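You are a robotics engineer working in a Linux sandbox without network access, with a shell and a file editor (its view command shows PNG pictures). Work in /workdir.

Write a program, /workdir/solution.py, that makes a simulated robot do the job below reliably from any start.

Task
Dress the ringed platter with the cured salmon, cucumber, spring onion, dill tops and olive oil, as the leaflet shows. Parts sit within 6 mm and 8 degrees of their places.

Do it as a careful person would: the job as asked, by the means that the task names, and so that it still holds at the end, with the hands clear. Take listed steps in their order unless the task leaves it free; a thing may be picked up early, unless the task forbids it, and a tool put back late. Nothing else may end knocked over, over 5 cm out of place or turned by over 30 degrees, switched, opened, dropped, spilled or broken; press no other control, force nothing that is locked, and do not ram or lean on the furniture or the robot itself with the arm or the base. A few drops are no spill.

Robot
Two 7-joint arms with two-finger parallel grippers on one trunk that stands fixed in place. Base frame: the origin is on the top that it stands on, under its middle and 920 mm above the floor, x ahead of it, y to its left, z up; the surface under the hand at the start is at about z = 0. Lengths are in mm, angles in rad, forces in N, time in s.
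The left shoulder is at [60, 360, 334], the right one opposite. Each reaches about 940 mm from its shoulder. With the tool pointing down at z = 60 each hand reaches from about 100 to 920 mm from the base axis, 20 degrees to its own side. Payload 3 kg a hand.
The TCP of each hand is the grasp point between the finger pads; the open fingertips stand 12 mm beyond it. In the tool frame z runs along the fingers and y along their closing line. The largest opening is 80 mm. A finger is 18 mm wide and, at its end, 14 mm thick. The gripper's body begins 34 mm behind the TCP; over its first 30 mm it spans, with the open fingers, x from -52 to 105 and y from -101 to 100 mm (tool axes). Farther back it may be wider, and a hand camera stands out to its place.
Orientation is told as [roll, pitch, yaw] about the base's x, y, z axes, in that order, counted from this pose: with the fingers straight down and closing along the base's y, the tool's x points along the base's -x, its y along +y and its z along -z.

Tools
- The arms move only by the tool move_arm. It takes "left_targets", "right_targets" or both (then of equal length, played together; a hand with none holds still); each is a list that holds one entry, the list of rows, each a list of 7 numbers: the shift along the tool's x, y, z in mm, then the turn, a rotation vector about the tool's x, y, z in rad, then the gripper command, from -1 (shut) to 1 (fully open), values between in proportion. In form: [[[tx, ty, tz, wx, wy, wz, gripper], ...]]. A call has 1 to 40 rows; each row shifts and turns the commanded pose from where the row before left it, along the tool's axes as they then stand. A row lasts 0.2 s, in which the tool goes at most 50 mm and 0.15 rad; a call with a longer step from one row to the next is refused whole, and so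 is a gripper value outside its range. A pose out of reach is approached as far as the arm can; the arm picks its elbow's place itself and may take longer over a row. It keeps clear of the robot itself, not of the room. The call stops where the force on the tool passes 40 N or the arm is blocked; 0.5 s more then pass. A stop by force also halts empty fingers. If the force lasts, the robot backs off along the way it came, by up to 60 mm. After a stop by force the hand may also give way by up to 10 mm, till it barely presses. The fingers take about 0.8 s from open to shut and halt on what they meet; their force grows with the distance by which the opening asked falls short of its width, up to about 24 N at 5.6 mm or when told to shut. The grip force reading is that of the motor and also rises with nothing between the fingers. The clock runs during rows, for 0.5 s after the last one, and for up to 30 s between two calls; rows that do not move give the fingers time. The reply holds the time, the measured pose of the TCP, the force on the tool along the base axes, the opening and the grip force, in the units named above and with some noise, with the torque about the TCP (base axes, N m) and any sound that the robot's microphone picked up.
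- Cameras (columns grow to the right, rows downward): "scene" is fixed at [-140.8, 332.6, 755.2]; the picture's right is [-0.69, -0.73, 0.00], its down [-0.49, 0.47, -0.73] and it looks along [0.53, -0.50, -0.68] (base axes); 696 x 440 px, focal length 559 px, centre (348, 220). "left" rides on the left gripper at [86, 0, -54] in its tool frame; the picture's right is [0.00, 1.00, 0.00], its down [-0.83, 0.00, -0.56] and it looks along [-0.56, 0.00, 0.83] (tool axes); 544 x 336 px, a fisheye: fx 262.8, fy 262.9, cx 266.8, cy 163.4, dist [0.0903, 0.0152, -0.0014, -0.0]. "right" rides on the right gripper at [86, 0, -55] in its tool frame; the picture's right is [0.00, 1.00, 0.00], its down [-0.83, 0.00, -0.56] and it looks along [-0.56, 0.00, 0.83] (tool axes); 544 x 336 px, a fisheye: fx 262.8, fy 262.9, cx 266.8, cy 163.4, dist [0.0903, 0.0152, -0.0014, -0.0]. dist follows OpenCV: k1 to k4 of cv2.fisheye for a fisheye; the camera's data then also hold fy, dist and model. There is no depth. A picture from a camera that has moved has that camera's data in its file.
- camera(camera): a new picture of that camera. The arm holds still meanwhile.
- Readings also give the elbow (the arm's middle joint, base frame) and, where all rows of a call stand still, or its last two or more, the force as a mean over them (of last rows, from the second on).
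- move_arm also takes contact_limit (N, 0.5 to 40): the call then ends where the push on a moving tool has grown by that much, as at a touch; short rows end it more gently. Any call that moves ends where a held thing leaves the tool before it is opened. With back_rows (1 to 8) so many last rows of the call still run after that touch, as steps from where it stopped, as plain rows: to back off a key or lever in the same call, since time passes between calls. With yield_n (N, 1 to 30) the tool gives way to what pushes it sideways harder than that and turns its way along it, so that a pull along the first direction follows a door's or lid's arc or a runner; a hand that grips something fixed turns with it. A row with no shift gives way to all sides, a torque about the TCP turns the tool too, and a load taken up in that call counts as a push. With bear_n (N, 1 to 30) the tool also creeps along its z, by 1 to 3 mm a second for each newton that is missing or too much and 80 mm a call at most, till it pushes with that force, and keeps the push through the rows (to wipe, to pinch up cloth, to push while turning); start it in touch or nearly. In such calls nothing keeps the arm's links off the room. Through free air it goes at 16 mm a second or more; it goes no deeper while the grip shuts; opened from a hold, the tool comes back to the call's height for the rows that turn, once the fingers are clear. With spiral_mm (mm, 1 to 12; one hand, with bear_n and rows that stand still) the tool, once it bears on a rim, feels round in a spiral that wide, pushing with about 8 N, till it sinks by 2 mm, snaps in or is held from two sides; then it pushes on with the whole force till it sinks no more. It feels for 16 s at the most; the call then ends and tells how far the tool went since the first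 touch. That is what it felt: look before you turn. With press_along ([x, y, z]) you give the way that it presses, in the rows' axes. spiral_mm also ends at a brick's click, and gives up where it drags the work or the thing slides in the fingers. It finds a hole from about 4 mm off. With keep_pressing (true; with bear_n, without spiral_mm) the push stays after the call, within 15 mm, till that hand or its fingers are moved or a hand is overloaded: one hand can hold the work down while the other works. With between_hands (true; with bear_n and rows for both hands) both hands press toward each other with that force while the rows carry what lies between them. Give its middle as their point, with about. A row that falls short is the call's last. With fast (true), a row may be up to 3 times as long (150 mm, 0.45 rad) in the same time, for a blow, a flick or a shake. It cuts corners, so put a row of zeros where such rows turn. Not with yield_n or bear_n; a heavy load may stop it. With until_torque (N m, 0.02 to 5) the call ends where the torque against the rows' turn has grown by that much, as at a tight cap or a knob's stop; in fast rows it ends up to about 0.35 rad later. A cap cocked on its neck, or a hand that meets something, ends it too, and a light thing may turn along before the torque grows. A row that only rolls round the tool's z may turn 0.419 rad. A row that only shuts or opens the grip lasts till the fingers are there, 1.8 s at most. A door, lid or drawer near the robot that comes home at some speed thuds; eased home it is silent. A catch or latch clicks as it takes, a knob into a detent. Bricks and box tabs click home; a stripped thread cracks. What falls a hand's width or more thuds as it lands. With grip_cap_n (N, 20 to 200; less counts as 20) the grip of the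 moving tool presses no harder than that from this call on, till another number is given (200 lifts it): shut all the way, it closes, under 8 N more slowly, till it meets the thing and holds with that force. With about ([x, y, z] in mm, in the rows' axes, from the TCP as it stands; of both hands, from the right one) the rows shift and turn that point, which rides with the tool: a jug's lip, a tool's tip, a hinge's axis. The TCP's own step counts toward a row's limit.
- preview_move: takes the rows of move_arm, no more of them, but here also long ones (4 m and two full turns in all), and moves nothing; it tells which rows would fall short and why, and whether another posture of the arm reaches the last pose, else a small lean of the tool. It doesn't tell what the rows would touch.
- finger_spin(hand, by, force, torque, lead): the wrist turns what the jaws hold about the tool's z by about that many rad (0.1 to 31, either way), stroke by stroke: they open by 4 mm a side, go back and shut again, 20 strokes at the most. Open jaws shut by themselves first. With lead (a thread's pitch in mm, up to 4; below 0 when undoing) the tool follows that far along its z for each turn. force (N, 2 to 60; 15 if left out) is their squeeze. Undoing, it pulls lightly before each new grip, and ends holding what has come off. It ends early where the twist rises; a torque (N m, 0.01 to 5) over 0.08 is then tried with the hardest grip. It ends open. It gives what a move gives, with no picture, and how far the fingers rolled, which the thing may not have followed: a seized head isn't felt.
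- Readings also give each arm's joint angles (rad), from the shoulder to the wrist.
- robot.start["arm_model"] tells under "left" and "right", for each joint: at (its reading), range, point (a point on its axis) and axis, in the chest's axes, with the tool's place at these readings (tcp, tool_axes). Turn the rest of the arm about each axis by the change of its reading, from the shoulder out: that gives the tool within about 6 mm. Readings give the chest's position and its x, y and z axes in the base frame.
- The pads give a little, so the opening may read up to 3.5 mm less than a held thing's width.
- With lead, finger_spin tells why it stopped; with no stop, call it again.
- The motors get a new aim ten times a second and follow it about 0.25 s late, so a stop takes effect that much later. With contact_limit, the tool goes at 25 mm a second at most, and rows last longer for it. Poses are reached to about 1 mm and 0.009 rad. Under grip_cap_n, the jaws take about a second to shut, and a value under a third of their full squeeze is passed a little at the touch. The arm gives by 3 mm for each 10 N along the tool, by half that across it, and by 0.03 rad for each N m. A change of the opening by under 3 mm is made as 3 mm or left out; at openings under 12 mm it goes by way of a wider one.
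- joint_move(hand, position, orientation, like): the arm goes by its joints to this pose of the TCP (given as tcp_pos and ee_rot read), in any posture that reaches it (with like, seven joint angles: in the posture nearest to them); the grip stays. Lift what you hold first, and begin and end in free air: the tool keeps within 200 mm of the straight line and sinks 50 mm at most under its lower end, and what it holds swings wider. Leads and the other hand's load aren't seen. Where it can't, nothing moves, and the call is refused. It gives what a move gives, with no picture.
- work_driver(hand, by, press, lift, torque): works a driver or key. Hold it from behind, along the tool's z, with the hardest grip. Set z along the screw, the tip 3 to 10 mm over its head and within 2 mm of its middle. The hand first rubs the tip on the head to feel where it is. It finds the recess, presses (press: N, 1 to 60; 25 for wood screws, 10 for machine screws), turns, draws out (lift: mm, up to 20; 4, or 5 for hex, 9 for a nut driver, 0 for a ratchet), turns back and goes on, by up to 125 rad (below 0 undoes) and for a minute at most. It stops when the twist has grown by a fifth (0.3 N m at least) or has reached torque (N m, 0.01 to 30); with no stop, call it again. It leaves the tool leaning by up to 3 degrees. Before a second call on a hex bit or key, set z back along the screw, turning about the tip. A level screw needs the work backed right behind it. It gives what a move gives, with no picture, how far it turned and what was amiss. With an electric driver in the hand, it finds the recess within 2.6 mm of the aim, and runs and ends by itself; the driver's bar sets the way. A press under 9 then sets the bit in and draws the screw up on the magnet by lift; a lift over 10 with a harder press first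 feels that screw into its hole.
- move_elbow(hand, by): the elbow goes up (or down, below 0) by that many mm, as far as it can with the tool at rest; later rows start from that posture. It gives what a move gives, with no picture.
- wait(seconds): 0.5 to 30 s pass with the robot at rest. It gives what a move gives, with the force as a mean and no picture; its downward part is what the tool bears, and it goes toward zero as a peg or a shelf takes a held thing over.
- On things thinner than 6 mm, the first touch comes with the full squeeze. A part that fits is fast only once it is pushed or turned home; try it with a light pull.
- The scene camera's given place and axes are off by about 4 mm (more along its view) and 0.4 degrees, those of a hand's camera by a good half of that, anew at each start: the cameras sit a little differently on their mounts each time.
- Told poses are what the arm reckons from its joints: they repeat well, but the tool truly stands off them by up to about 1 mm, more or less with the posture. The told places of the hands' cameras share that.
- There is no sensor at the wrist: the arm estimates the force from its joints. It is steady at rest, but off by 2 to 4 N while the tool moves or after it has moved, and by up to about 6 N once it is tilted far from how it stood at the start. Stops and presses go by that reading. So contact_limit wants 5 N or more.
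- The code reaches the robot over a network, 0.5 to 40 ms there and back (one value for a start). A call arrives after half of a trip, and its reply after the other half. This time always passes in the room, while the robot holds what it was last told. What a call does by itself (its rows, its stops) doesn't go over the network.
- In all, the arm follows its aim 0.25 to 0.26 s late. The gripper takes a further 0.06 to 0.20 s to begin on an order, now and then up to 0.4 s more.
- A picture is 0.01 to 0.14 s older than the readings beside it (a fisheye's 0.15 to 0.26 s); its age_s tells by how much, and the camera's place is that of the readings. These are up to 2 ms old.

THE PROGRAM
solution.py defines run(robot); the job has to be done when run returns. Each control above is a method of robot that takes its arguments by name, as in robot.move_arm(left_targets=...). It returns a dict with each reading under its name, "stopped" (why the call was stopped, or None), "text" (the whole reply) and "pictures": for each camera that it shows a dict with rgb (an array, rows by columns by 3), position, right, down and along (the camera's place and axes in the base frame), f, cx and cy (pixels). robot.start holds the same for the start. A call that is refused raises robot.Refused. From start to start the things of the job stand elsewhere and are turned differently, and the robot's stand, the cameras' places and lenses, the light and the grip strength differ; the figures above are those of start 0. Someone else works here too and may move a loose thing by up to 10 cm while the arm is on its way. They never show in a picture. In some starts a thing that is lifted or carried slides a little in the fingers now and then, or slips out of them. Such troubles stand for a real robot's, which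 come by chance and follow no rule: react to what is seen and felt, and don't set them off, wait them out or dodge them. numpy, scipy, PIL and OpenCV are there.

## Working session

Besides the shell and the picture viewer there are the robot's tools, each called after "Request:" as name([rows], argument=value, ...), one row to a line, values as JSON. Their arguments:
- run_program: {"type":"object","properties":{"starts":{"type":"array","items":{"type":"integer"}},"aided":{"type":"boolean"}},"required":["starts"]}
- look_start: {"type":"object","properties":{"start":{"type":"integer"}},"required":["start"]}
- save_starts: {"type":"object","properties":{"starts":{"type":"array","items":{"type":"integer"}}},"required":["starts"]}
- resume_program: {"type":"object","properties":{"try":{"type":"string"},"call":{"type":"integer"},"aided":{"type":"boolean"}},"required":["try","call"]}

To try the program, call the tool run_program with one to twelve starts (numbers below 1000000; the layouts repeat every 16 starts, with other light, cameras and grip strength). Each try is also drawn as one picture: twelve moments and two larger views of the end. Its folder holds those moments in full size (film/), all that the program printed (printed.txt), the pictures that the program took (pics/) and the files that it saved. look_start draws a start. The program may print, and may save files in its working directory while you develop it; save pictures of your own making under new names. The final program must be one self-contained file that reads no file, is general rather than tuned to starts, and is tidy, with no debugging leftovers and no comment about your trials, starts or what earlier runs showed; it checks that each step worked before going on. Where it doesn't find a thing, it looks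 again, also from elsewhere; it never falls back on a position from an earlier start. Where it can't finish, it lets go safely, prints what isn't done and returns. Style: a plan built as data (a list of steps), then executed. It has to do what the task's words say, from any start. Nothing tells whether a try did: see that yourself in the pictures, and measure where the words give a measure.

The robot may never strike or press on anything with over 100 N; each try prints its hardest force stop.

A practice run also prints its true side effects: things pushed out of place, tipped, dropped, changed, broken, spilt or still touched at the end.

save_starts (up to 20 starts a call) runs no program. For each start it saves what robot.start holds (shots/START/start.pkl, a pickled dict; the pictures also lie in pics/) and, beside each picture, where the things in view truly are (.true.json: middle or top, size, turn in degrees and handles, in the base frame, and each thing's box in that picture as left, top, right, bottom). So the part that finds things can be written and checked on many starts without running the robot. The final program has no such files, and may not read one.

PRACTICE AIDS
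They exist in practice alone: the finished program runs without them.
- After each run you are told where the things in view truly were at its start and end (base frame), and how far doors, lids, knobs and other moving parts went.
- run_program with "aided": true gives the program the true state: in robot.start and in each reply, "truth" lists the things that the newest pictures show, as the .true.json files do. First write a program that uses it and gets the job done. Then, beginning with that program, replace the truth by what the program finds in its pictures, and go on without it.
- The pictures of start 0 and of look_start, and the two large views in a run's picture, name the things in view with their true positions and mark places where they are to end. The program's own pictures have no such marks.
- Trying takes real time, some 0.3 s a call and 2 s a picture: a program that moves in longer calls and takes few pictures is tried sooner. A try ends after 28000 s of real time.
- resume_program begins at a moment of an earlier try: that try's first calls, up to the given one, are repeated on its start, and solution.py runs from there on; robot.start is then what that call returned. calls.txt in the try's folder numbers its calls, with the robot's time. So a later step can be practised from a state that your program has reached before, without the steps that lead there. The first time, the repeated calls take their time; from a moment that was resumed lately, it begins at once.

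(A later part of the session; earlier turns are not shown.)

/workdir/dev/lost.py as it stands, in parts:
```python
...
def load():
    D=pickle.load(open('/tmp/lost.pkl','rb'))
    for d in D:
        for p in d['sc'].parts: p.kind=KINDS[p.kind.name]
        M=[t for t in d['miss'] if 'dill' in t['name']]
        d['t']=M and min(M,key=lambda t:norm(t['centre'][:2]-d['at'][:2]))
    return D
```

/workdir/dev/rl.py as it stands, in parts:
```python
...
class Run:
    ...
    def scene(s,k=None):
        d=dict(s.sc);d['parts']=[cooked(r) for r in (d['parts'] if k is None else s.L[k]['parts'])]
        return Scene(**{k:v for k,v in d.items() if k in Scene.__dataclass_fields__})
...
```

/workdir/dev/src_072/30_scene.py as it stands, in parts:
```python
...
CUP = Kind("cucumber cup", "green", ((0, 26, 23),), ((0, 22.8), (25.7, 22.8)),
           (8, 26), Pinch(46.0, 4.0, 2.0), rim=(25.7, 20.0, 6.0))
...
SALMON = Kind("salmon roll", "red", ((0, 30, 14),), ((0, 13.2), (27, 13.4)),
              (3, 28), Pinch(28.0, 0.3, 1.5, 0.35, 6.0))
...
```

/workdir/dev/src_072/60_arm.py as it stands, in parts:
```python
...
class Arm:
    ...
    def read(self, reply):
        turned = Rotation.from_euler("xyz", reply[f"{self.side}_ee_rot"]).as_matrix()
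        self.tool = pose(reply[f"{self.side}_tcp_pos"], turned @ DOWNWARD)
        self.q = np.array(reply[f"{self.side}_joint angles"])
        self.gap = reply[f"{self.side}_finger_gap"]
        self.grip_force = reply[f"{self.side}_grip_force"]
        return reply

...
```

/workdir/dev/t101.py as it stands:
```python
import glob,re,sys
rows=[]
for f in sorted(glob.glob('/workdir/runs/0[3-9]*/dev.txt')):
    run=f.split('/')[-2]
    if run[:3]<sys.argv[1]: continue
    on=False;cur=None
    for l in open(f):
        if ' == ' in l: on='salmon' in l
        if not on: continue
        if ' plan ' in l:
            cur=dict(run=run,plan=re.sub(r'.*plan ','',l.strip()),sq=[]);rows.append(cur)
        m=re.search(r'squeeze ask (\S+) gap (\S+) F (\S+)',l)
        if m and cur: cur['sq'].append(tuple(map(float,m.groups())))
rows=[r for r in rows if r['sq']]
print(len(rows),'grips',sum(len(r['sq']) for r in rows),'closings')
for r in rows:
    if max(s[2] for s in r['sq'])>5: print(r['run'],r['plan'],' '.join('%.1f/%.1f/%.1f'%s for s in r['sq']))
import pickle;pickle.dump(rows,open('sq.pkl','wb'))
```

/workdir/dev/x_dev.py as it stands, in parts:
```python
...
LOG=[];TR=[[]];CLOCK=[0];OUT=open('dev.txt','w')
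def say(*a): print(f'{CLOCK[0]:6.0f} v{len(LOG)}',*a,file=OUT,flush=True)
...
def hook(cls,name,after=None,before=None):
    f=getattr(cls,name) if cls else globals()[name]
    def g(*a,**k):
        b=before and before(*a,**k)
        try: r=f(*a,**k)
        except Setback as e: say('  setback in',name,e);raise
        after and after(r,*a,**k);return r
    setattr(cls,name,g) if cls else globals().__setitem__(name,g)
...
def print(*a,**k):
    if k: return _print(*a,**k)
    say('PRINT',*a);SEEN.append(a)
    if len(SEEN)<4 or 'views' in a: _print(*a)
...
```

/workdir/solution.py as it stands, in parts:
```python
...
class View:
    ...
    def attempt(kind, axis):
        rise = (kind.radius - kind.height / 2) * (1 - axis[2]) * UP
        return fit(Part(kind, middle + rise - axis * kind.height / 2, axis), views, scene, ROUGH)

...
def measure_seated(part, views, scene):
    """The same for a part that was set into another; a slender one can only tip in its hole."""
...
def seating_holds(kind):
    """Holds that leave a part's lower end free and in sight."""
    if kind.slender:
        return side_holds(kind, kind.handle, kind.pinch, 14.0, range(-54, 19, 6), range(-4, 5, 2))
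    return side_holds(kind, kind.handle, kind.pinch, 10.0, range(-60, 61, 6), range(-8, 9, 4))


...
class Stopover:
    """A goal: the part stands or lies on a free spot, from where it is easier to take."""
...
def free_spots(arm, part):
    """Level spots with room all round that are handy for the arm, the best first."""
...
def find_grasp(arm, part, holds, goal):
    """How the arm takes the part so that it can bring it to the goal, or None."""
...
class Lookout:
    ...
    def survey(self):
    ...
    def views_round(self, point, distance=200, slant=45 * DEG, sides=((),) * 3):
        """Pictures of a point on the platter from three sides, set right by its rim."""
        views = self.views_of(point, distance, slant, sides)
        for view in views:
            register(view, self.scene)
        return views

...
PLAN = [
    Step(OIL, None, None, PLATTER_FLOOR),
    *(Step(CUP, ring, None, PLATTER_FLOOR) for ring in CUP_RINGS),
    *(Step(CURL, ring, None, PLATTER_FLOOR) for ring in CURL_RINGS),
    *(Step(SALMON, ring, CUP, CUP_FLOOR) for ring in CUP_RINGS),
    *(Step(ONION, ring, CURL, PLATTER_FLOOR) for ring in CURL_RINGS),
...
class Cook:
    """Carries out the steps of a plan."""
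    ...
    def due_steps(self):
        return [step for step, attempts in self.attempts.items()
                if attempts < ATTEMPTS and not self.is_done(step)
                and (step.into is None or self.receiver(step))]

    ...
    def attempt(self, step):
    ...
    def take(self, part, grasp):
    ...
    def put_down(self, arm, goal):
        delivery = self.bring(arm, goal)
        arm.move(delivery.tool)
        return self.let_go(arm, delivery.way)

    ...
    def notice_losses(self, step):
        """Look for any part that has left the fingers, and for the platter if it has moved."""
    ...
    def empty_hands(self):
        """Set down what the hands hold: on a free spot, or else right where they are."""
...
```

```bash
cd /workdir/dev; python3 t101.py 056 | cut -c1-220; grep -n "Pinch" -B3 -A3 src/30_scene.py | cut -d- -f2- | head -60; python3 - <<'E'
import pickle,collections,numpy as np
R=pickle.load(open('sq.pkl','rb'))
R=[r for r in R if r['run']>'064']
print(collections.Counter(r['sq'][-1][0] for r in R if r['plan'].endswith('26.0') or True).most_common(30))
for r in R[-14:]: print(r['run'][-3:],r['plan'][5:],' '.join('%.1f/%.1f/%.1f'%s for s in r['sq']))
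E
```

```text
481 grips 1388 closings
057_start152 right Seat cost 4.1 lean -15 axis -36 h 34 off 0 w 28.0 27.7/25.5/25.8 28.5/28.3/0.1 28.0/28.3/0.1 27.5/27.6/1.1 27.2/25.5/2.1
057_start160 right StopoverTrue cost 9.8 lean 48 axis -42 h 23 off 4 w 28.0 27.7/28.2/0.1 27.2/22.9/11.4 28.0/28.5/1.3 27.7/28.2/1.6
057_start167 left Seat cost 2.5 lean -0 axis -0 h 31 off 0 w 28.0 27.7/27.6/0.0 27.2/27.6/0.0 26.7/26.9/0.7 26.2/26.4/1.3 25.9/21.4/12.2 26.7/27.1/0.1 26.2/26.4/0.2 25.7/25.9/1.0 25.4/25.7/0.1 24.9/25.4/2.3
057_start167 right Seat cost 3.6 lean 12 axis 12 h 34 off 4 w 28.0 27.7/28.1/0.7 27.2/27.6/0.8 26.9/26.9/1.1 26.5/25.4/19.9 27.3/27.4/0.0 26.8/26.6/0.6 26.3/24.7/2.0
058_start164 right Seat cost 4.3 lean -12 axis -12 h 34 off 4 w 28.0 27.7/27.7/0.0 27.2/27.2/1.3 26.9/27.2/0.1 26.4/26.5/0.9 26.0/23.4/15.6 26.8/27.2/0.0 26.3/26.3/0.1 25.8/26.3/0.1 25.4/25.6/0.4 24.9/25.0/1.2
058_start165 left Seat cost 2.4 lean 0 axis 0 h 31 off 0 w 28.0 27.7/27.8/1.3 27.3/27.5/0.1 26.9/27.0/1.2 26.5/26.5/0.1 26.0/23.0/17.5 26.8/26.8/0.1 26.3/26.5/0.1 25.8/26.0/1.3
058_start166 right Seat cost 2.8 lean 0 axis 0 h 31 off 0 w 28.0 27.7/24.4/14.2 28.5/28.9/0.1 28.0/28.1/0.1 27.5/28.1/0.0 27.0/27.3/0.8 26.7/26.8/0.3 26.2/26.6/1.2 25.8/26.2/1.4
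058_start168 right Seat cost 2.6 lean 0 axis 0 h 31 off 0 w 28.0 27.7/28.1/0.2 27.2/27.3/0.4 26.7/26.6/1.4 26.4/22.1/20.5 27.2/27.1/0.0 26.7/27.1/0.2 26.2/26.1/0.1 25.7/26.1/0.0 25.2/25.1/0.2 24.7/25.2/0.3 24.2/24.6/1.4
058_start183 right Seat cost 2.6 lean 0 axis 0 h 31 off 0 w 28.0 27.7/27.8/1.2 27.3/23.4/20.5 28.1/28.1/0.1 27.7/28.1/0.0 27.2/27.3/0.5 26.7/26.5/0.8 26.3/25.5/3.8
059_start178 right Seat cost 2.5 lean 0 axis 0 h 31 off 0 w 28.0 27.7/27.9/0.0 27.2/27.4/0.9 26.9/27.0/1.0 26.5/22.4/12.7 27.3/27.6/1.8
059_start181 right Seat cost 2.8 lean 0 axis 0 h 31 off 0 w 28.0 27.7/27.5/0.8 27.3/24.1/18.4 28.1/27.9/0.1 27.7/27.9/0.1 27.2/27.3/0.0 26.7/25.2/2.4
059_start181 left Seat cost 2.9 lean -6 axis -6 h 31 off 0 w 28.0 27.7/27.7/1.2 27.3/24.4/17.9 28.1/28.3/0.0 27.7/27.7/1.1 27.3/25.8/2.6
059_start184 right Seat cost 4.3 lean -14 axis -36 h 34 off 0 w 28.0 27.7/26.2/23.7 28.5/28.5/0.0 28.0/27.8/0.5 27.5/26.0/3.4
059_start185 right Seat cost 2.8 lean -0 axis 0 h 31 off 0 w 28.0 27.7/28.1/0.1 27.2/27.4/0.9 26.9/26.9/1.1 26.5/26.5/0.8 26.2/23.4/14.7 27.0/27.3/1.8
060_start189 right Seat cost 2.6 lean 0 axis 0 h 31 off 0 w 28.0 27.7/27.5/1.0 27.3/25.7/5.8
060_start198 right Seat cost 2.4 lean 0 axis 0 h 31 off 0 w 28.0 27.7/27.7/1.0 27.3/27.7/0.0 26.9/27.0/1.2 26.5/25.9/0.1 26.0/25.6/6.1 26.8/27.4/0.2 26.3/26.6/0.5 25.8/25.9/1.0 25.5/25.9/1.5
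061_start209 right Seat cost 4.2 lean -12 axis -12 h 34 off 4 w 28.0 27.7/27.6/1.1 27.3/27.6/0.3 26.9/27.0/1.0 26.5/22.6/17.6 27.3/27.2/0.0 26.8/27.2/0.0 26.3/26.4/0.9 26.0/24.8/3.5
061_start213 right Seat cost 2.6 lean 0 axis 0 h 31 off 0 w 28.0 27.7/27.8/1.1 27.3/23.2/15.0 28.1/28.1/0.1 27.7/28.1/0.0 27.2/27.4/0.4 26.7/26.7/1.1 26.3/25.3/2.9
061_start213 right Seat cost 2.9 lean 0 axis 0 h 31 off 0 w 28.0 27.7/28.1/1.0 27.3/27.4/0.8 27.0/23.0/16.0 27.8/27.6/0.0 27.3/27.6/0.1 26.8/26.9/0.8 26.5/24.8/2.2
061_start216 right Seat cost 3.9 lean -15 axis -36 h 34 off 0 w 28.0 27.7/27.6/1.0 27.3/25.6/6.0 28.1/26.5/2.4
061_start218 right Seat cost 2.3 lean 0 axis 0 h 31 off 0 w 28.0 27.7/27.5/0.7 27.2/27.2/1.2 26.9/24.8/5.7
062_start207 right Seat cost 2.7 lean 0 axis 0 h 31 off 0 w 28.0 27.7/27.7/1.4 27.3/27.7/0.4 26.9/22.4/14.4 27.7/27.7/1.1 27.3/26.0/2.3
062_start209 right Seat cost 4.2 lean -12 axis -12 h 34 off 4 w 28.0 27.7/27.8/0.9 27.3/27.2/0.8 27.0/23.8/19.8 27.8/27.6/0.2 27.3/27.6/0.1 26.8/26.8/0.8 26.5/26.8/0.3 26.0/26.2/1.3
062_start213 right Seat cost 2.6 lean 0 axis 0 h 31 off 0 w 28.0 27.7/27.8/1.1 27.3/23.0/15.5 28.1/28.3/0.1 27.7/27.6/1.0 27.3/27.6/0.1 26.8/27.1/0.8 26.5/26.5/1.4
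062_start213 left Seat cost 2.4 lean 0 axis 0 h 31 off 0 w 28.0 27.7/27.6/1.2 27.3/23.0/15.1 28.1/27.6/0.1 27.7/27.6/0.1 27.2/27.1/1.0 26.8/25.3/2.1
062_start213 left Seat cost 2.8 lean -6 axis -6 h 31 off 0 w 28.0 27.7/27.8/0.1 27.2/27.4/0.8 26.9/22.8/15.7 27.7/27.6/0.1 27.2/27.6/0.0 26.7/26.9/0.3 26.2/26.0/1.1 25.8/24.4/23.0 26.6/26.7/0.2 26.2/26.0/1.1
063_start213 left Seat cost 2.4 lean 0 axis 0 h 31 off 0 w 28.0 27.7/27.8/1.5 27.3/23.7/17.5 28.1/27.6/0.0 27.7/27.6/0.2 27.2/27.1/0.8 26.8/26.9/1.6
064_start226 right Seat cost 3.0 lean 0 axis 0 h 31 off 0 w 28.0 27.7/28.1/0.8 27.3/27.4/0.9 27.0/21.6/17.2 27.8/28.1/0.1 27.3/27.0/0.0 26.8/27.0/0.2 26.3/25.9/0.6 25.8/25.9/0.2 25.4/25.6/1.6
064_start228 right Seat cost 9.4 lean 54 axis 54 h 34 off 4 w 28.0 27.7/27.9/0.2 27.2/27.3/0.3 26.7/26.7/0.9 26.4/26.7/0.0 25.9/25.8/1.1 25.5/22.2/19.4 26.3/26.4/0.1 25.8/26.1/1.6
064_start229 right Seat cost 2.6 lean 0 axis 0 h 31 off 0 w 28.0 27.7/27.7/0.8 27.3/23.2/18.3 28.1/27.7/0.1 27.7/27.7/0.0 27.2/27.0/0.8 26.8/27.0/0.1 26.3/26.2/1.3
066_start234 left Seat cost 2.7 lean 0 axis -0 h 31 off 0 w 28.0 27.7/27.7/1.0 27.3/24.2/20.5 28.1/27.9/0.1 27.7/27.9/0.1 27.2/27.3/0.8 26.8/25.3/1.9
066_start243 right Seat cost 2.5 lean 0 axis -0 h 31 off 0 w 28.0 27.7/27.7/1.1 27.3/27.7/0.2 26.9/23.9/16.4 27.7/26.6/2.4
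067_start245 left Seat cost 2.6 lean -0 axis -0 h 31 off 0 w 28.0 27.7/27.8/0.2 27.2/27.2/0.9 26.9/27.0/0.0 26.4/26.4/1.0 26.0/23.2/16.4 26.8/27.2/0.1 26.3/26.6/0.7 25.8/26.0/1.1
067_start249 right Seat cost 2.6 lean -0 axis 0 h 31 off 0 w 28.0 27.7/23.8/15.8 28.5/28.3/0.1 28.0/28.3/0.0 27.5/27.6/0.3 27.0/26.9/0.5 26.5/26.6/1.4 26.2/23.8/19.0 27.0/26.6/0.2 26.5/26.9/0.2 26.0/26.2/0.4 25.5/25.5/0.
067_start252 left Seat cost 3.5 lean -30 axis -30 h 34 off 0 w 28.0 27.7/27.8/0.1 27.2/27.4/0.4 26.7/26.6/0.8 26.4/22.2/12.3 27.2/27.4/0.8 26.8/25.5/2.2
067_start253 left StopoverTrue cost 6.1 lean -29 axis -24 h 26 off 0 w 28.0 27.7/27.7/0.9 27.3/27.7/0.4 26.9/26.9/0.6 26.4/26.5/1.0 26.0/21.4/12.0 26.8/26.5/0.6 26.3/26.9/0.8 26.0/26.1/0.8 25.6/25.4/0.9
067_start255 left Seat cost 3.7 lean -30 axis -30 h 34 off 0 w 28.0 27.7/27.9/1.1 27.3/27.3/0.1 26.9/26.7/0.9 26.5/22.0/18.2 27.3/27.0/0.1 26.8/27.0/0.0 26.3/26.0/1.4
068_start224 right Seat cost 2.6 lean 0 axis 0 h 31 off 0 w 28.0 27.7/27.9/1.4 27.3/24.3/18.7 28.1/28.2/0.7 27.7/27.6/1.3
068_start224 right Seat cost 2.5 lean 0 axis 0 h 31 off 0 w 28.0 27.7/27.9/1.5 27.3/24.3/18.8 28.1/28.5/0.1 27.7/27.6/0.0 27.2/26.1/3.0
068_start233 right StopoverTrue cost 10.1 lean 42 axis -48 h 23 off 4 w 28.0 27.7/23.4/12.5 28.5/28.7/1.1 28.1/28.4/1.4
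069_start263 right StopoverTrue cost 10.8 lean 36 axis -54 h 23 off 4 w 28.0 27.7/23.8/16.2 28.5/28.8/0.1 28.0/27.7/0.4 27.5/27.7/0.1 27.0/27.4/1.5 26.7/27.0/1.5
069_start264 right Seat cost 3.8 lean -15 axis -36 h 34 off 0 w 28.0 27.7/25.8/20.6 28.5/28.2/0.9 28.1/28.5/0.5 27.7/27.6/0.2 27.2/27.3/1.6
069_start266 right Seat cost 2.3 lean 0 axis 0 h 31 off 0 w 28.0 27.7/27.8/0.0 27.2/27.4/1.3 26.9/27.1/0.1 26.4/26.5/1.1 26.0/21.6/13.7 26.8/26.9/0.8 26.5/26.9/0.2 26.0/26.2/1.4
072_start270 right Seat cost 3.3 lean 0 axis 0 h 31 off 0 w 28.0 27.7/27.4/1.1 27.3/22.7/17.8 28.1/28.4/0.0 27.7/27.7/0.1 27.2/27.7/0.1 26.7/26.6/1.1 26.3/24.5/2.5
072_start276 right Seat cost 4.4 lean -12 axis -12 h 34 off 4 w 28.0 27.7/23.9/15.5 28.5/28.6/0.1 28.0/28.1/1.0 27.7/26.3/2.1
072_start276 right Seat cost 3.5 lean -0 axis -0 h 31 off 0 w 28.0 27.7/27.8/1.4 27.3/23.9/16.5 28.1/28.1/0.0 27.7/27.3/0.4 27.2/27.3/0.2 26.7/26.8/1.0 26.3/26.3/0.1 25.8/26.3/0.1 25.4/25.7/1.8
072_start277 left Seat cost 3.5 lean 12 axis 12 h 34 off 4 w 28.0 27.7/26.6/6.1 28.5/28.6/0.9 28.1/28.0/0.6 27.7/26.6/1.5
072_start279 right StopoverTrue cost 10.9 lean 36 axis -54 h 23 off 4 w 28.0 27.7/26.6/17.8 28.5/28.8/1.2 28.1/28.5/1.8

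# The opening at which the pads touch a part, by how much they close further to hold it, from which
# force on it is held well, by how much a looser grip is tightened, and which force would harm it.
5:Pinch = namedtuple("Pinch", "width bite least step most", defaults=[1.0, np.inf])


@dataclass(frozen=True)
-
    bulk: tuple       # cylinders (from, to, radius) that enclose it
    outline: tuple    # circles (height, radius) that span what the cameras measure
    handle: tuple     # the heights between which the pads may hold it
16:    pinch: Pinch
    rim: tuple = ()   # height, radius and width of a bright band on its top
    crown: tuple = ()  # circles that span its leaves

-


OIL = Kind("olive oil dish", "yellow", ((0, 27, 24.5),), ((17, 21.0), (27, 21.8)),
34:           (10, 27), Pinch(48.0, 3.0, 2.0), rim=(27, 23.2, 2.0))
CUP = Kind("cucumber cup", "green", ((0, 26, 23),), ((0, 22.8), (25.7, 22.8)),
36:           (8, 26), Pinch(46.0, 4.0, 2.0), rim=(25.7, 20.0, 6.0))
CURL = Kind("cucumber curl", "green", ((0, 27, 22.5),), ((0, 21.5), (25, 21.5)),
38:            (8, 25), Pinch(44.5, 4.4, 2.0))
SALMON = Kind("salmon roll", "red", ((0, 30, 14),), ((0, 13.2), (27, 13.4)),
40:              (3, 28), Pinch(28.0, 0.3, 1.5, 0.35, 6.0))
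ONION = Kind("spring onion brush", "green", ((0, 48, 6.5), (48, 64, 9)), ((0, 5.6), (41, 5.4)),
42:             (38, 58), Pinch(12.8, 2.3, 2.0), crown=((41, 5.4), (60, 8)))
DILL = Kind("dill top", "green", ((0, 40, 2.5), (40, 52, 9), (52, 72, 15)), ((0, 2.0), (38, 2.0)),
44:            (52, 66), Pinch(32.8, 1.0, 3.0, 0.4, 12.0), crown=((38, 2), (58, 13), (67, 10)))


@dataclass(eq=False)
[(27.7, 87), (27.3, 60), (26.9, 30), (27.2, 22), (26.7, 16), (26.4, 11), (27.0, 6), (29.2, 6), (26.0, 6), (26.5, 5), (25.4, 3), (26.3, 3), (26.2, 3), (25.9, 3), (25.8, 2), (26.8, 2), (28.1, 2), (25.5, 2), (26.6, 1), (25.6, 1), (25.0, 1)]
276  Seat cost 4.4 lean -12 axis -12 h 34 off 4 w 28.0 27.7/23.9/15.5 28.5/28.6/0.1 28.0/28.1/1.0 27.7/26.3/2.1
276  Seat cost 8.7 lean 54 axis 54 h 34 off 4 w 28.0 27.7/27.6/0.7 27.2/25.7/2.5
276  Seat cost 3.5 lean -0 axis -0 h 31 off 0 w 28.0 27.7/27.8/1.4 27.3/23.9/16.5 28.1/28.1/0.0 27.7/27.3/0.4 27.2/27.3/0.2 26.7/26.8/1.0 26.3/26.3/0.1 25.8/26.3/0.1 25.4/25.7/1.8
277  Seat cost 2.5 lean 0 axis -0 h 31 off 0 w 28.0 27.7/28.3/0.8 27.3/27.4/1.1 27.0/26.9/1.5
277 Seat cost 3.5 lean 12 axis 12 h 34 off 4 w 28.0 27.7/26.6/6.1 28.5/28.6/0.9 28.1/28.0/0.6 27.7/26.6/1.5
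277 Seat cost 3.3 lean -12 axis -12 h 34 off 4 w 28.0 27.7/26.6/2.4
278  StopoverTrue cost 6.8 lean -24 axis -24 h 23 off 0 w 28.0 27.7/26.0/2.2
278  Seat cost 2.9 lean -0 axis 0 h 31 off 0 w 28.0 27.7/27.6/0.5 27.2/27.0/0.5 26.7/25.4/2.9
278  Seat cost 4.1 lean 12 axis 12 h 34 off 4 w 28.0 27.7/27.6/0.8 27.3/27.9/1.2 27.0/27.3/1.4
278  Seat cost 2.6 lean -0 axis 0 h 31 off 0 w 28.0 27.7/28.2/0.4 27.2/27.6/2.3
279  Seat cost 2.7 lean 0 axis 0 h 31 off 0 w 28.0 27.7/27.8/0.1 27.2/27.8/1.9
279  StopoverTrue cost 10.9 lean 36 axis -54 h 23 off 4 w 28.0 27.7/26.6/17.8 28.5/28.8/1.2 28.1/28.5/1.8
279 Seat cost 2.5 lean 0 axis -0 h 31 off 0 w 28.0 27.7/26.9/3.3
279  Seat cost 2.7 lean 0 axis 0 h 31 off 0 w 28.0 27.7/27.8/0.1 27.2/27.2/1.6
```

```bash
cd /workdir/dev; cat > t135.py <<'E'
import glob,re,sys,numpy as np
rows=[]
for f in sorted(glob.glob('/workdir/runs/0[3-9]*/dev.txt')):
    run=f.split('/')[-2]
    on=False;cur=None
    for l in open(f):
        if ' == ' in l: on='salmon' in l
        if not on: continue
        if ' plan ' in l:
            cur=dict(run=run,plan=re.sub(r'.*plan ','',l.strip()),sq=[],ev=[]);rows.append(cur)
        m=re.search(r'squeeze ask (\S+) gap (\S+) F (\S+)',l)
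        if m and cur: cur['sq'].append(tuple(map(float,m.groups())))
        if 'PRINT' in l and cur and cur['sq']: cur['ev'].append(l.split(': ')[-1].strip()[:22])
rows=[r for r in rows if r['sq'] and r['plan'].endswith('28.0')]
print(len(rows),rows[0]['run'])
F=np.array([r['sq'][-1][2] for r in rows]);deep=np.array([r['sq'][-1][1]<r['sq'][-1][0]-.6 for r in rows]);slip=np.array([any('slipped' in e or 'shifted' in e for e in r['ev']) for r in rows])
for a,b in ((0,1.0),(1.0,1.25),(1.25,1.55),(1.55,2),(2,3),(3,7),(7,30)):
    m=(F>=a)&(F<b);print(a,b,'plain',(m&~deep).sum(),slip[m&~deep].sum(),'deep',(m&deep).sum(),slip[m&deep].sum())
for r,s in zip(rows,slip):
    if s: print(r['run'],r['plan'][:50],r['sq'][-2:],r['ev'][:2])
rows=[r for r in rows if r['run']>'057']
for th in (.55,.75,.85,.95,1.05,1.25,1.45):
    p=d=0
    for r in rows:
        for s in r['sq']:
            if s[2]>6: p+=1;break
            if s[1]<s[0]-.6: d+=1;break
            if s[2]>th: break
    print(th,'pulses',p,'deep',d,'of',len(rows))
E
python3 t135.py; cat x_exp.py | head -50; grep -l "broken" ../runs/*/printed.txt | head
```

```text
599 041_start102
0 1.0 plain 3 0 deep 1 0
1.0 1.25 plain 8 0 deep 0 0
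1.25 1.55 plain 70 1 deep 1 0
1.55 2 plain 117 2 deep 17 0
2 3 plain 53 2 deep 205 7
3 7 plain 47 2 deep 71 0
7 30 plain 1 0 deep 5 4
041_start115 right Seat cost 2.7 lean 0 axis 0 h 31 off 0 w 28. [(27.1, 27.7, 0.1), (26.9, 27.7, 3.1)] ['it has slipped out of ']
053_start131 right Seat cost 2.6 lean 0 axis 0 h 31 off 0 w 28. [(29.0, 29.0, 0.0), (18.0, 15.4, 25.0)] ['it has slipped out of ']
053_start135 right StopoverTrue cost 10.8 lean 36 axis -54 h 23 [(24.0, 24.6, 1.5), (22.5, 23.4, 5.2)] ['it has slipped out of ']
053_start136 right Seat cost 2.6 lean 0 axis 0 h 31 off 0 w 28. [(30.5, 30.8, 0.0), (19.5, 17.5, 21.4)] ['it has slipped out of ']
053_start136 right Seat cost 2.5 lean 0 axis 0 h 31 off 0 w 28. [(32.0, 31.5, 0.0), (21.0, 19.8, 22.7)] ['it has slipped out of ']
053_start136 right Seat cost 2.5 lean 0 axis 0 h 31 off 0 w 28. [(32.0, 32.3, 0.1), (21.0, 17.9, 17.5)] ['it has slipped out of ']
055_start148 left Seat cost 6.5 lean 54 axis 54 h 34 off 4 w 28 [(27.7, 27.7, 1.6)] ['it has slipped out of ']
057_start152 right Seat cost 4.1 lean -15 axis -36 h 34 off 0 w [(27.5, 27.6, 1.1), (27.2, 25.5, 2.1)] ['it has slipped out of ']
058_start172 left Seat cost 3.8 lean -30 axis -30 h 34 off 0 w  [(26.4, 26.4, 0.4), (25.9, 24.1, 2.7)] ['it has slipped out of ']
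063_start207 right Seat cost 2.2 lean -0 axis 0 h 31 off 0 w 28 [(27.7, 27.9, 1.2), (27.3, 27.5, 2.3)] ['it has slipped out of ']
064_start225 right Seat cost 3.7 lean -6 axis -6 h 31 off 0 w 2 [(27.7, 27.9, 1.0), (27.3, 25.5, 2.4)] ['it has slipped out of ']
064_start226 right Seat cost 2.8 lean 0 axis -0 h 31 off 0 w 28 [(27.7, 27.7, 1.5), (27.3, 25.6, 2.0)] ['it has slipped out of ']
064_start230 right Seat cost 3.7 lean -0 axis 0 h 31 off 0 w 28 [(27.2, 27.4, 1.4), (26.9, 27.1, 2.4)] ['it has slipped out of ']
065_start211 right Seat cost 3.2 lean -0 axis 0 h 31 off 0 w 28 [(26.7, 26.6, 0.2), (26.2, 24.5, 2.9)] ['it has slipped out of ']
067_start244 right Seat cost 8.6 lean 54 axis 54 h 34 off 4 w 2 [(27.3, 27.8, 0.3), (26.9, 27.2, 1.6)] ['it has slipped out of ']
067_start254 right Seat cost 2.9 lean 0 axis 0 h 31 off 0 w 28. [(27.7, 27.8, 0.8), (27.3, 25.4, 2.6)] ['it has slipped out of ']
068_start224 right Seat cost 2.5 lean 0 axis 0 h 31 off 0 w 28. [(27.7, 27.9, 1.2), (27.3, 27.6, 1.5)] ['it has slipped out of ']
072_start270 right Seat cost 3.3 lean 0 axis 0 h 31 off 0 w 28. [(26.7, 26.6, 1.1), (26.3, 24.5, 2.5)] ['it has slipped out of ']
0.55 pulses 11 deep 115 of 473
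0.75 pulses 11 deep 130 of 473
0.85 pulses 15 deep 149 of 473
0.95 pulses 17 deep 163 of 473
1.05 pulses 22 deep 190 of 473
1.25 pulses 35 deep 219 of 473
1.45 pulses 43 deep 235 of 473
# ---- experiment: each dill is set in several ways
VARIANTS=dict(G=(30,-1,1.5,0,1.0,0),J=(40,-1,1.5,0,1.6,0),K=(40,-.5,.8,0,1.3,0),P=(30,-1,1.5,1,1.0,0),Q=(40,0,1.0,1,1.0,0),R=(35,1,.5,1,0,0),S=(35,-.5,1.0,1,0,2))
def EXTRA(env):
    robot,C=env['robot'],env['C'];rnd=np.random.default_rng(int(time.time()*1000)%100000);V=[None]
    def tr(name,p): return min((t for t in TR[0] if name in t['name']),key=lambda t:norm((t['centre']-p)[:2]))
    def squeeze(s,holds):
        sq(s,holds)
        if holds.pinch==SALMON.pinch:
            for _ in range(6): s.rest();s.set_gap(holds.opening);sq(s,holds)
    sq=Arm.squeeze;Arm.squeeze=squeeze
    def insert(s,arm,step,planned,watchers):
        height=(s.seat(step).depth+HOVER)*UP
        for _ in range(4):
            target=s.line_up(arm,step,planned,watchers);change=inverse(planned)@target
            if norm(change[:3,3])>15 or norm(rotation_vector(change[:3,:3]))>14*DEG or not arm.fits_at(target): raise Setback('it has shifted in the fingers')
            correction=norm((shifted(target,height)-arm.tool)[:3,3]);arm.move(shifted(target,height))
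            if correction<2.5: break
        foot=arm.load.foot;arm.move(shifted(target,height-2*HOVER*UP));s.measure_load(arm,s.lookout.platter_views(watchers))
        if norm(arm.load.foot-foot)>5: raise Setback('it has missed the hole')
        if arm.move(shifted(target,LOW_HOVER*UP))>2.5: raise Setback('short')
        ang,lean,press,firm,nudge,rock=V[0]
        foot=s.seat(step).foot;side=turn(UP,ang*DEG)@arm.load.moved(target).belly;V[1:]=[side]
        at=lambda a:pose(foot+3.3*side,turn(unit(np.cross(UP,side)),a*DEG))@pose(-foot)@target
        arm.move(shifted(at(lean),LOW_HOVER*UP));arm.move(shifted(at(lean),-press*UP))
        if nudge or rock: arm.move(shifted(at(lean+rock),nudge*side-press*UP))
        arm.check_grip()
    def deliver(s,arm,step):
        if step.kind is not DILL: return d0(s,arm,step)
        seat=s.seat(step);delivery=s.bring(arm,seat);watchers=s.post_watcher(arm,delivery,seat.foot+(seat.depth+10)*UP)
        load0=arm.load;home=s.place(step)+1.5*s.scene.platter[:3,0];rec=s.receiver(step)
        names=list(rnd.permutation(list(VARIANTS))) if s.attempts[step]<3 else ['G']
        while len(names)>1 and VARIANTS[names[0]][3]!=(arm.grip_force>13): rnd.shuffle(names)
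        for i,n in enumerate(names):
            V[0]=VARIANTS[n]
            try: insert(s,arm,step,delivery.tool,watchers)
            except Setback: arm.move(shifted(delivery.tool,delivery.way));raise
            p=arm.load.moved(arm.tool);b=unit(p.belly*[1,1,0]);F=np.array([b,np.cross(UP,b)]);low=arm.tool;grip=f'{arm.gap:.0f}/{arm.grip_force:.0f}';k=len(LOG)
            def state():
                for w in watchers: w.look()
                return tr('dill',p.middle),tr('salmon',p.middle)
            def show(d,m): return f"T{d['tilt']} {F@(np.array(d['centre'])-m['centre'])} z{d['centre'][2]:.0f} y{d['yaw']:.0f}"
            s0=tr('salmon',p.middle);d1,s1=state()
            while arm.asked_gap<arm.opening-2*GENTLE_STEP: arm.set_gap(arm.asked_gap+GENTLE_STEP);arm.rest()
            arm.set_gap(arm.opening);d2,s2=state()
            say('TRIAL',n,k,len(watchers),arm.side[0],grip,'push %.1f'%(V[1]@(np.array(s1['centre'])-s0['centre'])),show(d1,s1),'->',show(d2,s2),'i',i)
            d3,s3=d2,s2
            if n==names[-1] or d3['tilt']>15: arm.move(shifted(low,delivery.way));break
            moved=(np.array(d3['centre'])-d1['centre'])*[1,1,0];way=unit(moved+0.8*V[1]);axis=unit(UP+d3['tilt']*DEG*way)
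            stem=np.array(d3['centre'])-turn(UP,d3['yaw']*DEG)@[1.6,-2.45,0]
            rot=swing(delivery.tool[:3,:3]@load0.axis,axis)@delivery.tool[:3,:3];again=pose(stem-rot@load0.at(36),rot)
```

```bash
cd /workdir/dev; sed -n '110,$p' src/70_grasp.py
```

```text
                (track,), (good,) = arm.chain.follow(posture[None], way, 5)
                passing = shifted(tool, way * np.array([0.1, 0.25, 0.5, 0.75])[:, None])
                if (good and room.max() > 0
                        and arm.body_gap(track, arm.other.parked).min() > BODY_MARGIN
                        and np.isfinite(clearance_costs(arm, passing, opening, but)).all()):
                    strain = 3 * max(0.35 - arm.chain.leeway(track).min(), 0)
                    return Approach(tool, track[-1], way, costs[k] + strain)
    return None


@dataclass
class Seat:
    """A goal: the part stands upright with its foot at a point, so deep in what receives it."""
    foot: np.ndarray
    depth: float
    facing: np.ndarray = None  # where its belly should be
    cost = 0.0

    def tools(self, arm, load, count=36):
        """Tool poses that bring the load there, and the cost of each.

        Those are cheap in which the two hands' cameras can look at it across each other.
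        """
        upright = swing(DOWNWARD @ load.axis, UP) @ DOWNWARD
        rotations = turn(UP, np.arange(count) * 2 * np.pi / count) @ upright
        tools = pose(self.foot - rotations @ load.foot, rotations)
        watched_from = unit((arm.other.chain.shoulder - self.foot) * [1, 1, 0])
        crossing = np.abs(rotations[:, :, 1] @ watched_from)
        in_the_way = ramp(-rotations[:, :, 2] @ watched_from, 0.1, 0.6)
        costs = lean_costs(tools) + 1.5 * ramp(crossing, 0.85, 0.3) + 3 * in_the_way
        if self.facing is not None:
            costs += 8 * ramp(rotations @ load.belly @ self.facing, 0.75, -1)
        return tools, costs


@dataclass
class Stopover:
    """A goal: the part stands or lies on a free spot, from where it is easier to take."""
    spots: np.ndarray
    standing: bool
    cost = 5.0

    def tools(self, arm, load, count=12):
        kind = load.kind
        leans = np.arange(-42, 43, 3) * DEG
        tilts = angle_between(attitude(0, leans) @ load.axis, UP)
        resting = 0 if self.standing else (78 if kind is DILL else 90) * DEG
        fall = np.abs(tilts - resting)
        costs = np.where(fall < 22 * DEG, (fall / (12 * DEG)) ** 2 + (leans / 0.7) ** 2, np.inf)
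        best = np.argsort(costs)[:4]
        rotations = attitude(np.arange(count)[:, None] * 2 * np.pi / count, leans[best])
        corners = np.vstack([circle(radius, height, 16)
                             for height, radius in kind.outline + kind.crown])
        corners = carried(pose(rotation=rotations) @ load.frame, corners)
        under = (rotations @ load.middle) * [1, 1, 0] + (corners[..., 2:].min(-2) - 0.7) * UP
        spots = self.spots[:count // 4]
        tools = pose(spots[:, None, None] - under, rotations)
        behind = carried(tools, load.at(180)[None])[..., 0, :] * [1, 1, 0] + 150 * UP
        room = np.minimum(arm.scene.leaflet_distance(behind), (behind - arm.chain.shoulder)[..., 0])
        costs = costs[best] + 0.3 * np.arange(len(spots))[:, None, None] + 3 * ramp(room, 170, 80)
        return tools.reshape(-1, 4, 4), costs.ravel()


def free_spots(arm, part):
    """Level spots with room all round that are handy for the arm, the best first."""
    scene = arm.scene
    cells = map_points(0)[::3, ::3].reshape(-1, 3)
    cells[:, 2] = scene.support(cells)
    level = np.maximum(-map_lookup(scene.boards, cells), map_lookup(scene.bare, cells) - 10)
    room = [scene.rack_distance(cells), scene.leaflet_distance(cells)]
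    room += [norm(cells[:, :2] - middle) - radius + 15 for middle, radius, _ in scene.discs()]
    room += [other.distance(cells + 15 * UP) for other in scene.parts if other is not part]
    room = np.min(room, 0)
    reach = norm((cells - arm.chain.shoulder)[:, :2])
    need = part.kind.height / 2 + 12
    score = np.minimum(room, 100) + np.minimum(level, need + 15) - np.abs(reach - 430) / 6
    score[(level < need) | (room < need + 12) | (reach < 270)] = -np.inf
    score[(cells[:, 0] < arm.chain.shoulder[0] + 130) | ~scene.in_work_area(cells, 90)] = -np.inf
    spots = []
    while len(spots) < 3 and np.isfinite(score.max()):
        spots.append(cells[score.argmax()])
        score[norm(cells - spots[-1]) < 70] = -np.inf
    return np.reshape(spots, (-1, 3))


def find_delivery(arm, posture, load, opening, goal, but=()):
    """How the arm brings a load from that posture to the goal, or None."""
    tools, costs = goal.tools(arm, load)
    drops = np.repeat([0.5, 2.5, 4.5, 7], len(tools))
    tools = shifted(np.tile(tools, (4, 1, 1)), drops[:, None] * UP)
    costs = np.tile(costs, 4) + drops + clearance_costs(arm, tools, opening, but)
    return find_approach(arm, tools, costs, opening, lambda tool: load, but, posture)


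def lean_costs(tools):
    return (angle_between(tools[..., :3, 2], -UP) / (45 * DEG)) ** 2


def find_grasp(arm, part, holds, goal):
    """How the arm takes the part so that it can bring it to the goal, or None."""
    level = unit(np.cross(UP, part.axis + [1e-6, 0, 0]))
    frame = pose(part.foot, np.c_[np.cross(level, part.axis), level, part.axis])
    spins = np.r_[-60:61:5, 120:241:5] if part.tilt > 60 * DEG else np.arange(0, 360, 15)
    tools = frame @ pose(rotation=turn(UP, spins * DEG)) @ holds.frames[:, None]
    costs = holds.costs[:, None] + lean_costs(tools) + 4 * np.abs(tools[..., 2, 1])
    if part.kind is DILL and part.tilt < 60 * DEG:
        costs += 2 * (tools[..., :3, 1] @ part.belly) ** 2
    costs[angle_between(tools[..., :3, 2], -UP) > 66 * DEG] = np.inf
    for tool in arm.shunned:
        if norm(tool[:3, 3] - part.middle) < part.kind.height:
            costs += 3 * ramp(np.abs(tools[..., :3, :3] - tool[:3, :3]).max((-1, -2)), 0.5, 0.1)

    def load_of(tool):
        return part.moved(inverse(tool))

    totals, opening = np.full(costs.shape, np.inf), holds.opening
    waiting = [k for k in np.argsort(costs.min(1)) if np.isfinite(costs[k].min())]
    for _ in range(8):
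        while waiting and costs[waiting[0]].min() < totals.min() + 1:
            k = waiting.pop(0)
            tried = np.isfinite(costs[k])
            taking = clearance_costs(arm, tools[k, tried], opening, [part])
            if np.isfinite(taking).any():
                ends, end_costs = goal.tools(arm, load_of(tools[k, 0]), 12)
                giving = end_costs + clearance_costs(arm, ends, opening, [part])
                totals[k, tried] = costs[k, tried] + taking + giving.min(initial=np.inf)
        approach = find_approach(arm, tools.reshape(-1, 4, 4), totals.ravel(), opening, load_of,
                                 [part])
        if approach is None:
            totals[:] = np.inf
        elif find_delivery(arm, approach.posture, load_of(approach.tool), opening, goal, [part]):
            return Grasp(arm, approach, holds, goal, approach.cost + goal.cost)
        else:
            axes = inverse(tools[:, 0])[:, :3, :3] @ part.axis
            totals[angle_between(axes, load_of(approach.tool).axis) < 8 * DEG] = np.inf
    return None


def plan_grasp(arms, part, seat):
    """How best to take the part, if at all: straight to its seat, or by way of a free spot."""
    kind, best = part.kind, None
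    any_side = handle_holds(kind)
    options = [(seating_holds(kind), None)]
    if kind is DILL:
        options += [(holds, False)
                    for holds in (head_holds(part), stem_holds((16, 38)), stem_holds((0, 20)))]
    elif kind is ONION:
        options += [(any_side, False), (end_holds(kind), False)]
    else:
        options += [(any_side, True)]
        options += [(any_side, False), (end_holds(kind), False)] * int(part.tilt > 45 * DEG)
    for holds, standing in options:
        for arm in arms:
            if best is None or best.cost > (3 if standing is None else Stopover.cost + 1):
                goal = seat if standing is None else Stopover(free_spots(arm, part), standing)
                grasp = find_grasp(arm, part, holds, goal)
                if grasp and (best is None or grasp.cost + 0.5 < best.cost):
                    best = grasp
        if best and best.goal is not seat or best and standing:
            break
    return best


def plan_regrip(arms, dill):
    """How to hold a planted dill top by its head, across its belly, with room to raise it."""
    holds, grasps = seating_holds(DILL), []
    spins = turn(UP, np.arctan2(dill.belly[1], dill.belly[0]) + np.array([0, np.pi]))
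    frames = (pose(rotation=spins) @ holds.frames[:, None]).reshape(-1, 4, 4)
    tools, raised = dill.frame @ frames, pose(dill.foot) @ frames
    for arm in arms:
        costs = np.repeat(holds.costs, 2) + lean_costs(tools)
        costs += 3 * ramp(norm(dill.foot - arm.chain.shoulder), 700, 850)
        costs += sum(clearance_costs(arm, at, holds.opening, [dill]) for at in (tools, raised))
        if approach := find_approach(arm, tools, costs, holds.opening, lambda tool: None, [dill]):
            grasps.append(Grasp(arm, approach, holds, None, approach.cost))
    if not grasps:
        raise Setback("no hand gets at the dill top")
    return min(grasps, key=lambda grasp: grasp.cost)
```

```bash
cd /workdir/dev; cp ../solution.py final_073.py; cat > x_soft.py <<'E'
def EXTRA(env):
    PLAN[:]=[s for s in PLAN if s.kind in (CUP,SALMON)]
    object.__setattr__(SALMON,'pinch',SALMON.pinch._replace(least=0.75))
    FS=[]
    def rd(r,s,*a):
        if getattr(s,'load',None) and s.load.kind is SALMON: FS.append(s.grip_force)
    hook(Arm,'read',rd)
    def fl(*a,**k):
        if FS: say('FORCES',*FS);FS.clear()
    hook(Cook,'let_go',before=fl);hook(Cook,'notice_losses',before=fl)
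    def carry_out(s):
        s.lookout.survey()
        for cycle in range(5):
            for step in PLAN[3:] if cycle else [None]:
                part=next((p for p in s.scene.parts if step and p.step==step),None)
                if part:
                    say('== out: the salmon roll');s.attempts[step]=0
                    try:
                        measure_seated(part,s.lookout.views_round(part.middle,sides=((),)*2),s.scene) if cycle==1 else 0
                        gs=[g for arm in s.arms if (g:=find_grasp(arm,part,seating_holds(SALMON),Stopover(free_spots(arm,part),True)))]
                        if gs:
                            g=min(gs,key=lambda g:g.cost);env['desc'](g,None,part,None);part.step=None
                            s.take(part,g);s.put_down(g.arm,g.goal).failures=0
                    except Setback as e: print('out:',e);s.notice_losses(step);s.empty_hands()
                while due:=s.due_steps(): s.attempt(due[0])
    Cook.carry_out=carry_out
    hook(Cook,'step_back',lambda r,s:LOG.clear())
E
./mk.sh ../solution.py src/*.py x_dev.py x_soft.py; python3 -c "import ast;ast.parse(open('../solution.py').read())"; grep -n "def read" -A12 src/60_arm.py; grep -n "def moved" -A6 src/30_scene.py
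```

```text
42:    def read(self, reply):
43-        turned = Rotation.from_euler("xyz", reply[f"{self.side}_ee_rot"]).as_matrix()
44-        self.tool = pose(reply[f"{self.side}_tcp_pos"], turned @ DOWNWARD)
45-        self.q = np.array(reply[f"{self.side}_joint angles"])
46-        self.gap = reply[f"{self.side}_finger_gap"]
47-        self.grip_force = reply[f"{self.side}_grip_force"]
48-        return reply
49-
50-    # -- checks
51-
52-    def other_balls(self, *postures, margin=ARMS_MARGIN):
53-        """The bulk of the rest of the robot, with the other arm in all of the postures."""
54-        chain = self.other.chain
72:    def moved(self, frame):
73-        return Part(self.kind, carried(frame, self.foot[None])[0], frame[:3, :3] @ self.axis,
74-                    frame[:3, :3] @ self.belly)
75-
76-    def balls(self):
77-        return beads([(self.at(a + min(r, b - a) / 2), self.at(b - min(r, b - a) / 2), r)
78-                      for a, b, r in self.kind.bulk])
```

```bash
cd /workdir/dev; cat > endv.py <<'E'
"the last close view of the platter of each try of a run"
import glob,sys,cv2,json,numpy as np
tiles=[]
for d in sorted(glob.glob(f'/workdir/runs/{sys.argv[1]}_*')):
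    fs=sorted(glob.glob(d+'/pics/*.png'),key=lambda f:int(f.split('/')[-1].split('_')[0]))
    im=cv2.imread(fs[-int(sys.argv[2]) if len(sys.argv)>2 else -1])[62:272,127:407]
    im=cv2.resize(im,None,fx=1.75,fy=1.75,interpolation=cv2.INTER_CUBIC);cv2.putText(im,d.split('start')[-1],(4,20),0,.7,(0,255,255),2);tiles.append(im)
while len(tiles)%4: tiles.append(0*tiles[0])
cv2.imwrite('/workdir/v/a.png',np.vstack([np.hstack(tiles[i:i+4]) for i in range(0,len(tiles),4)]))
E
python3 endv.py 073
```

```text
(no output)
```

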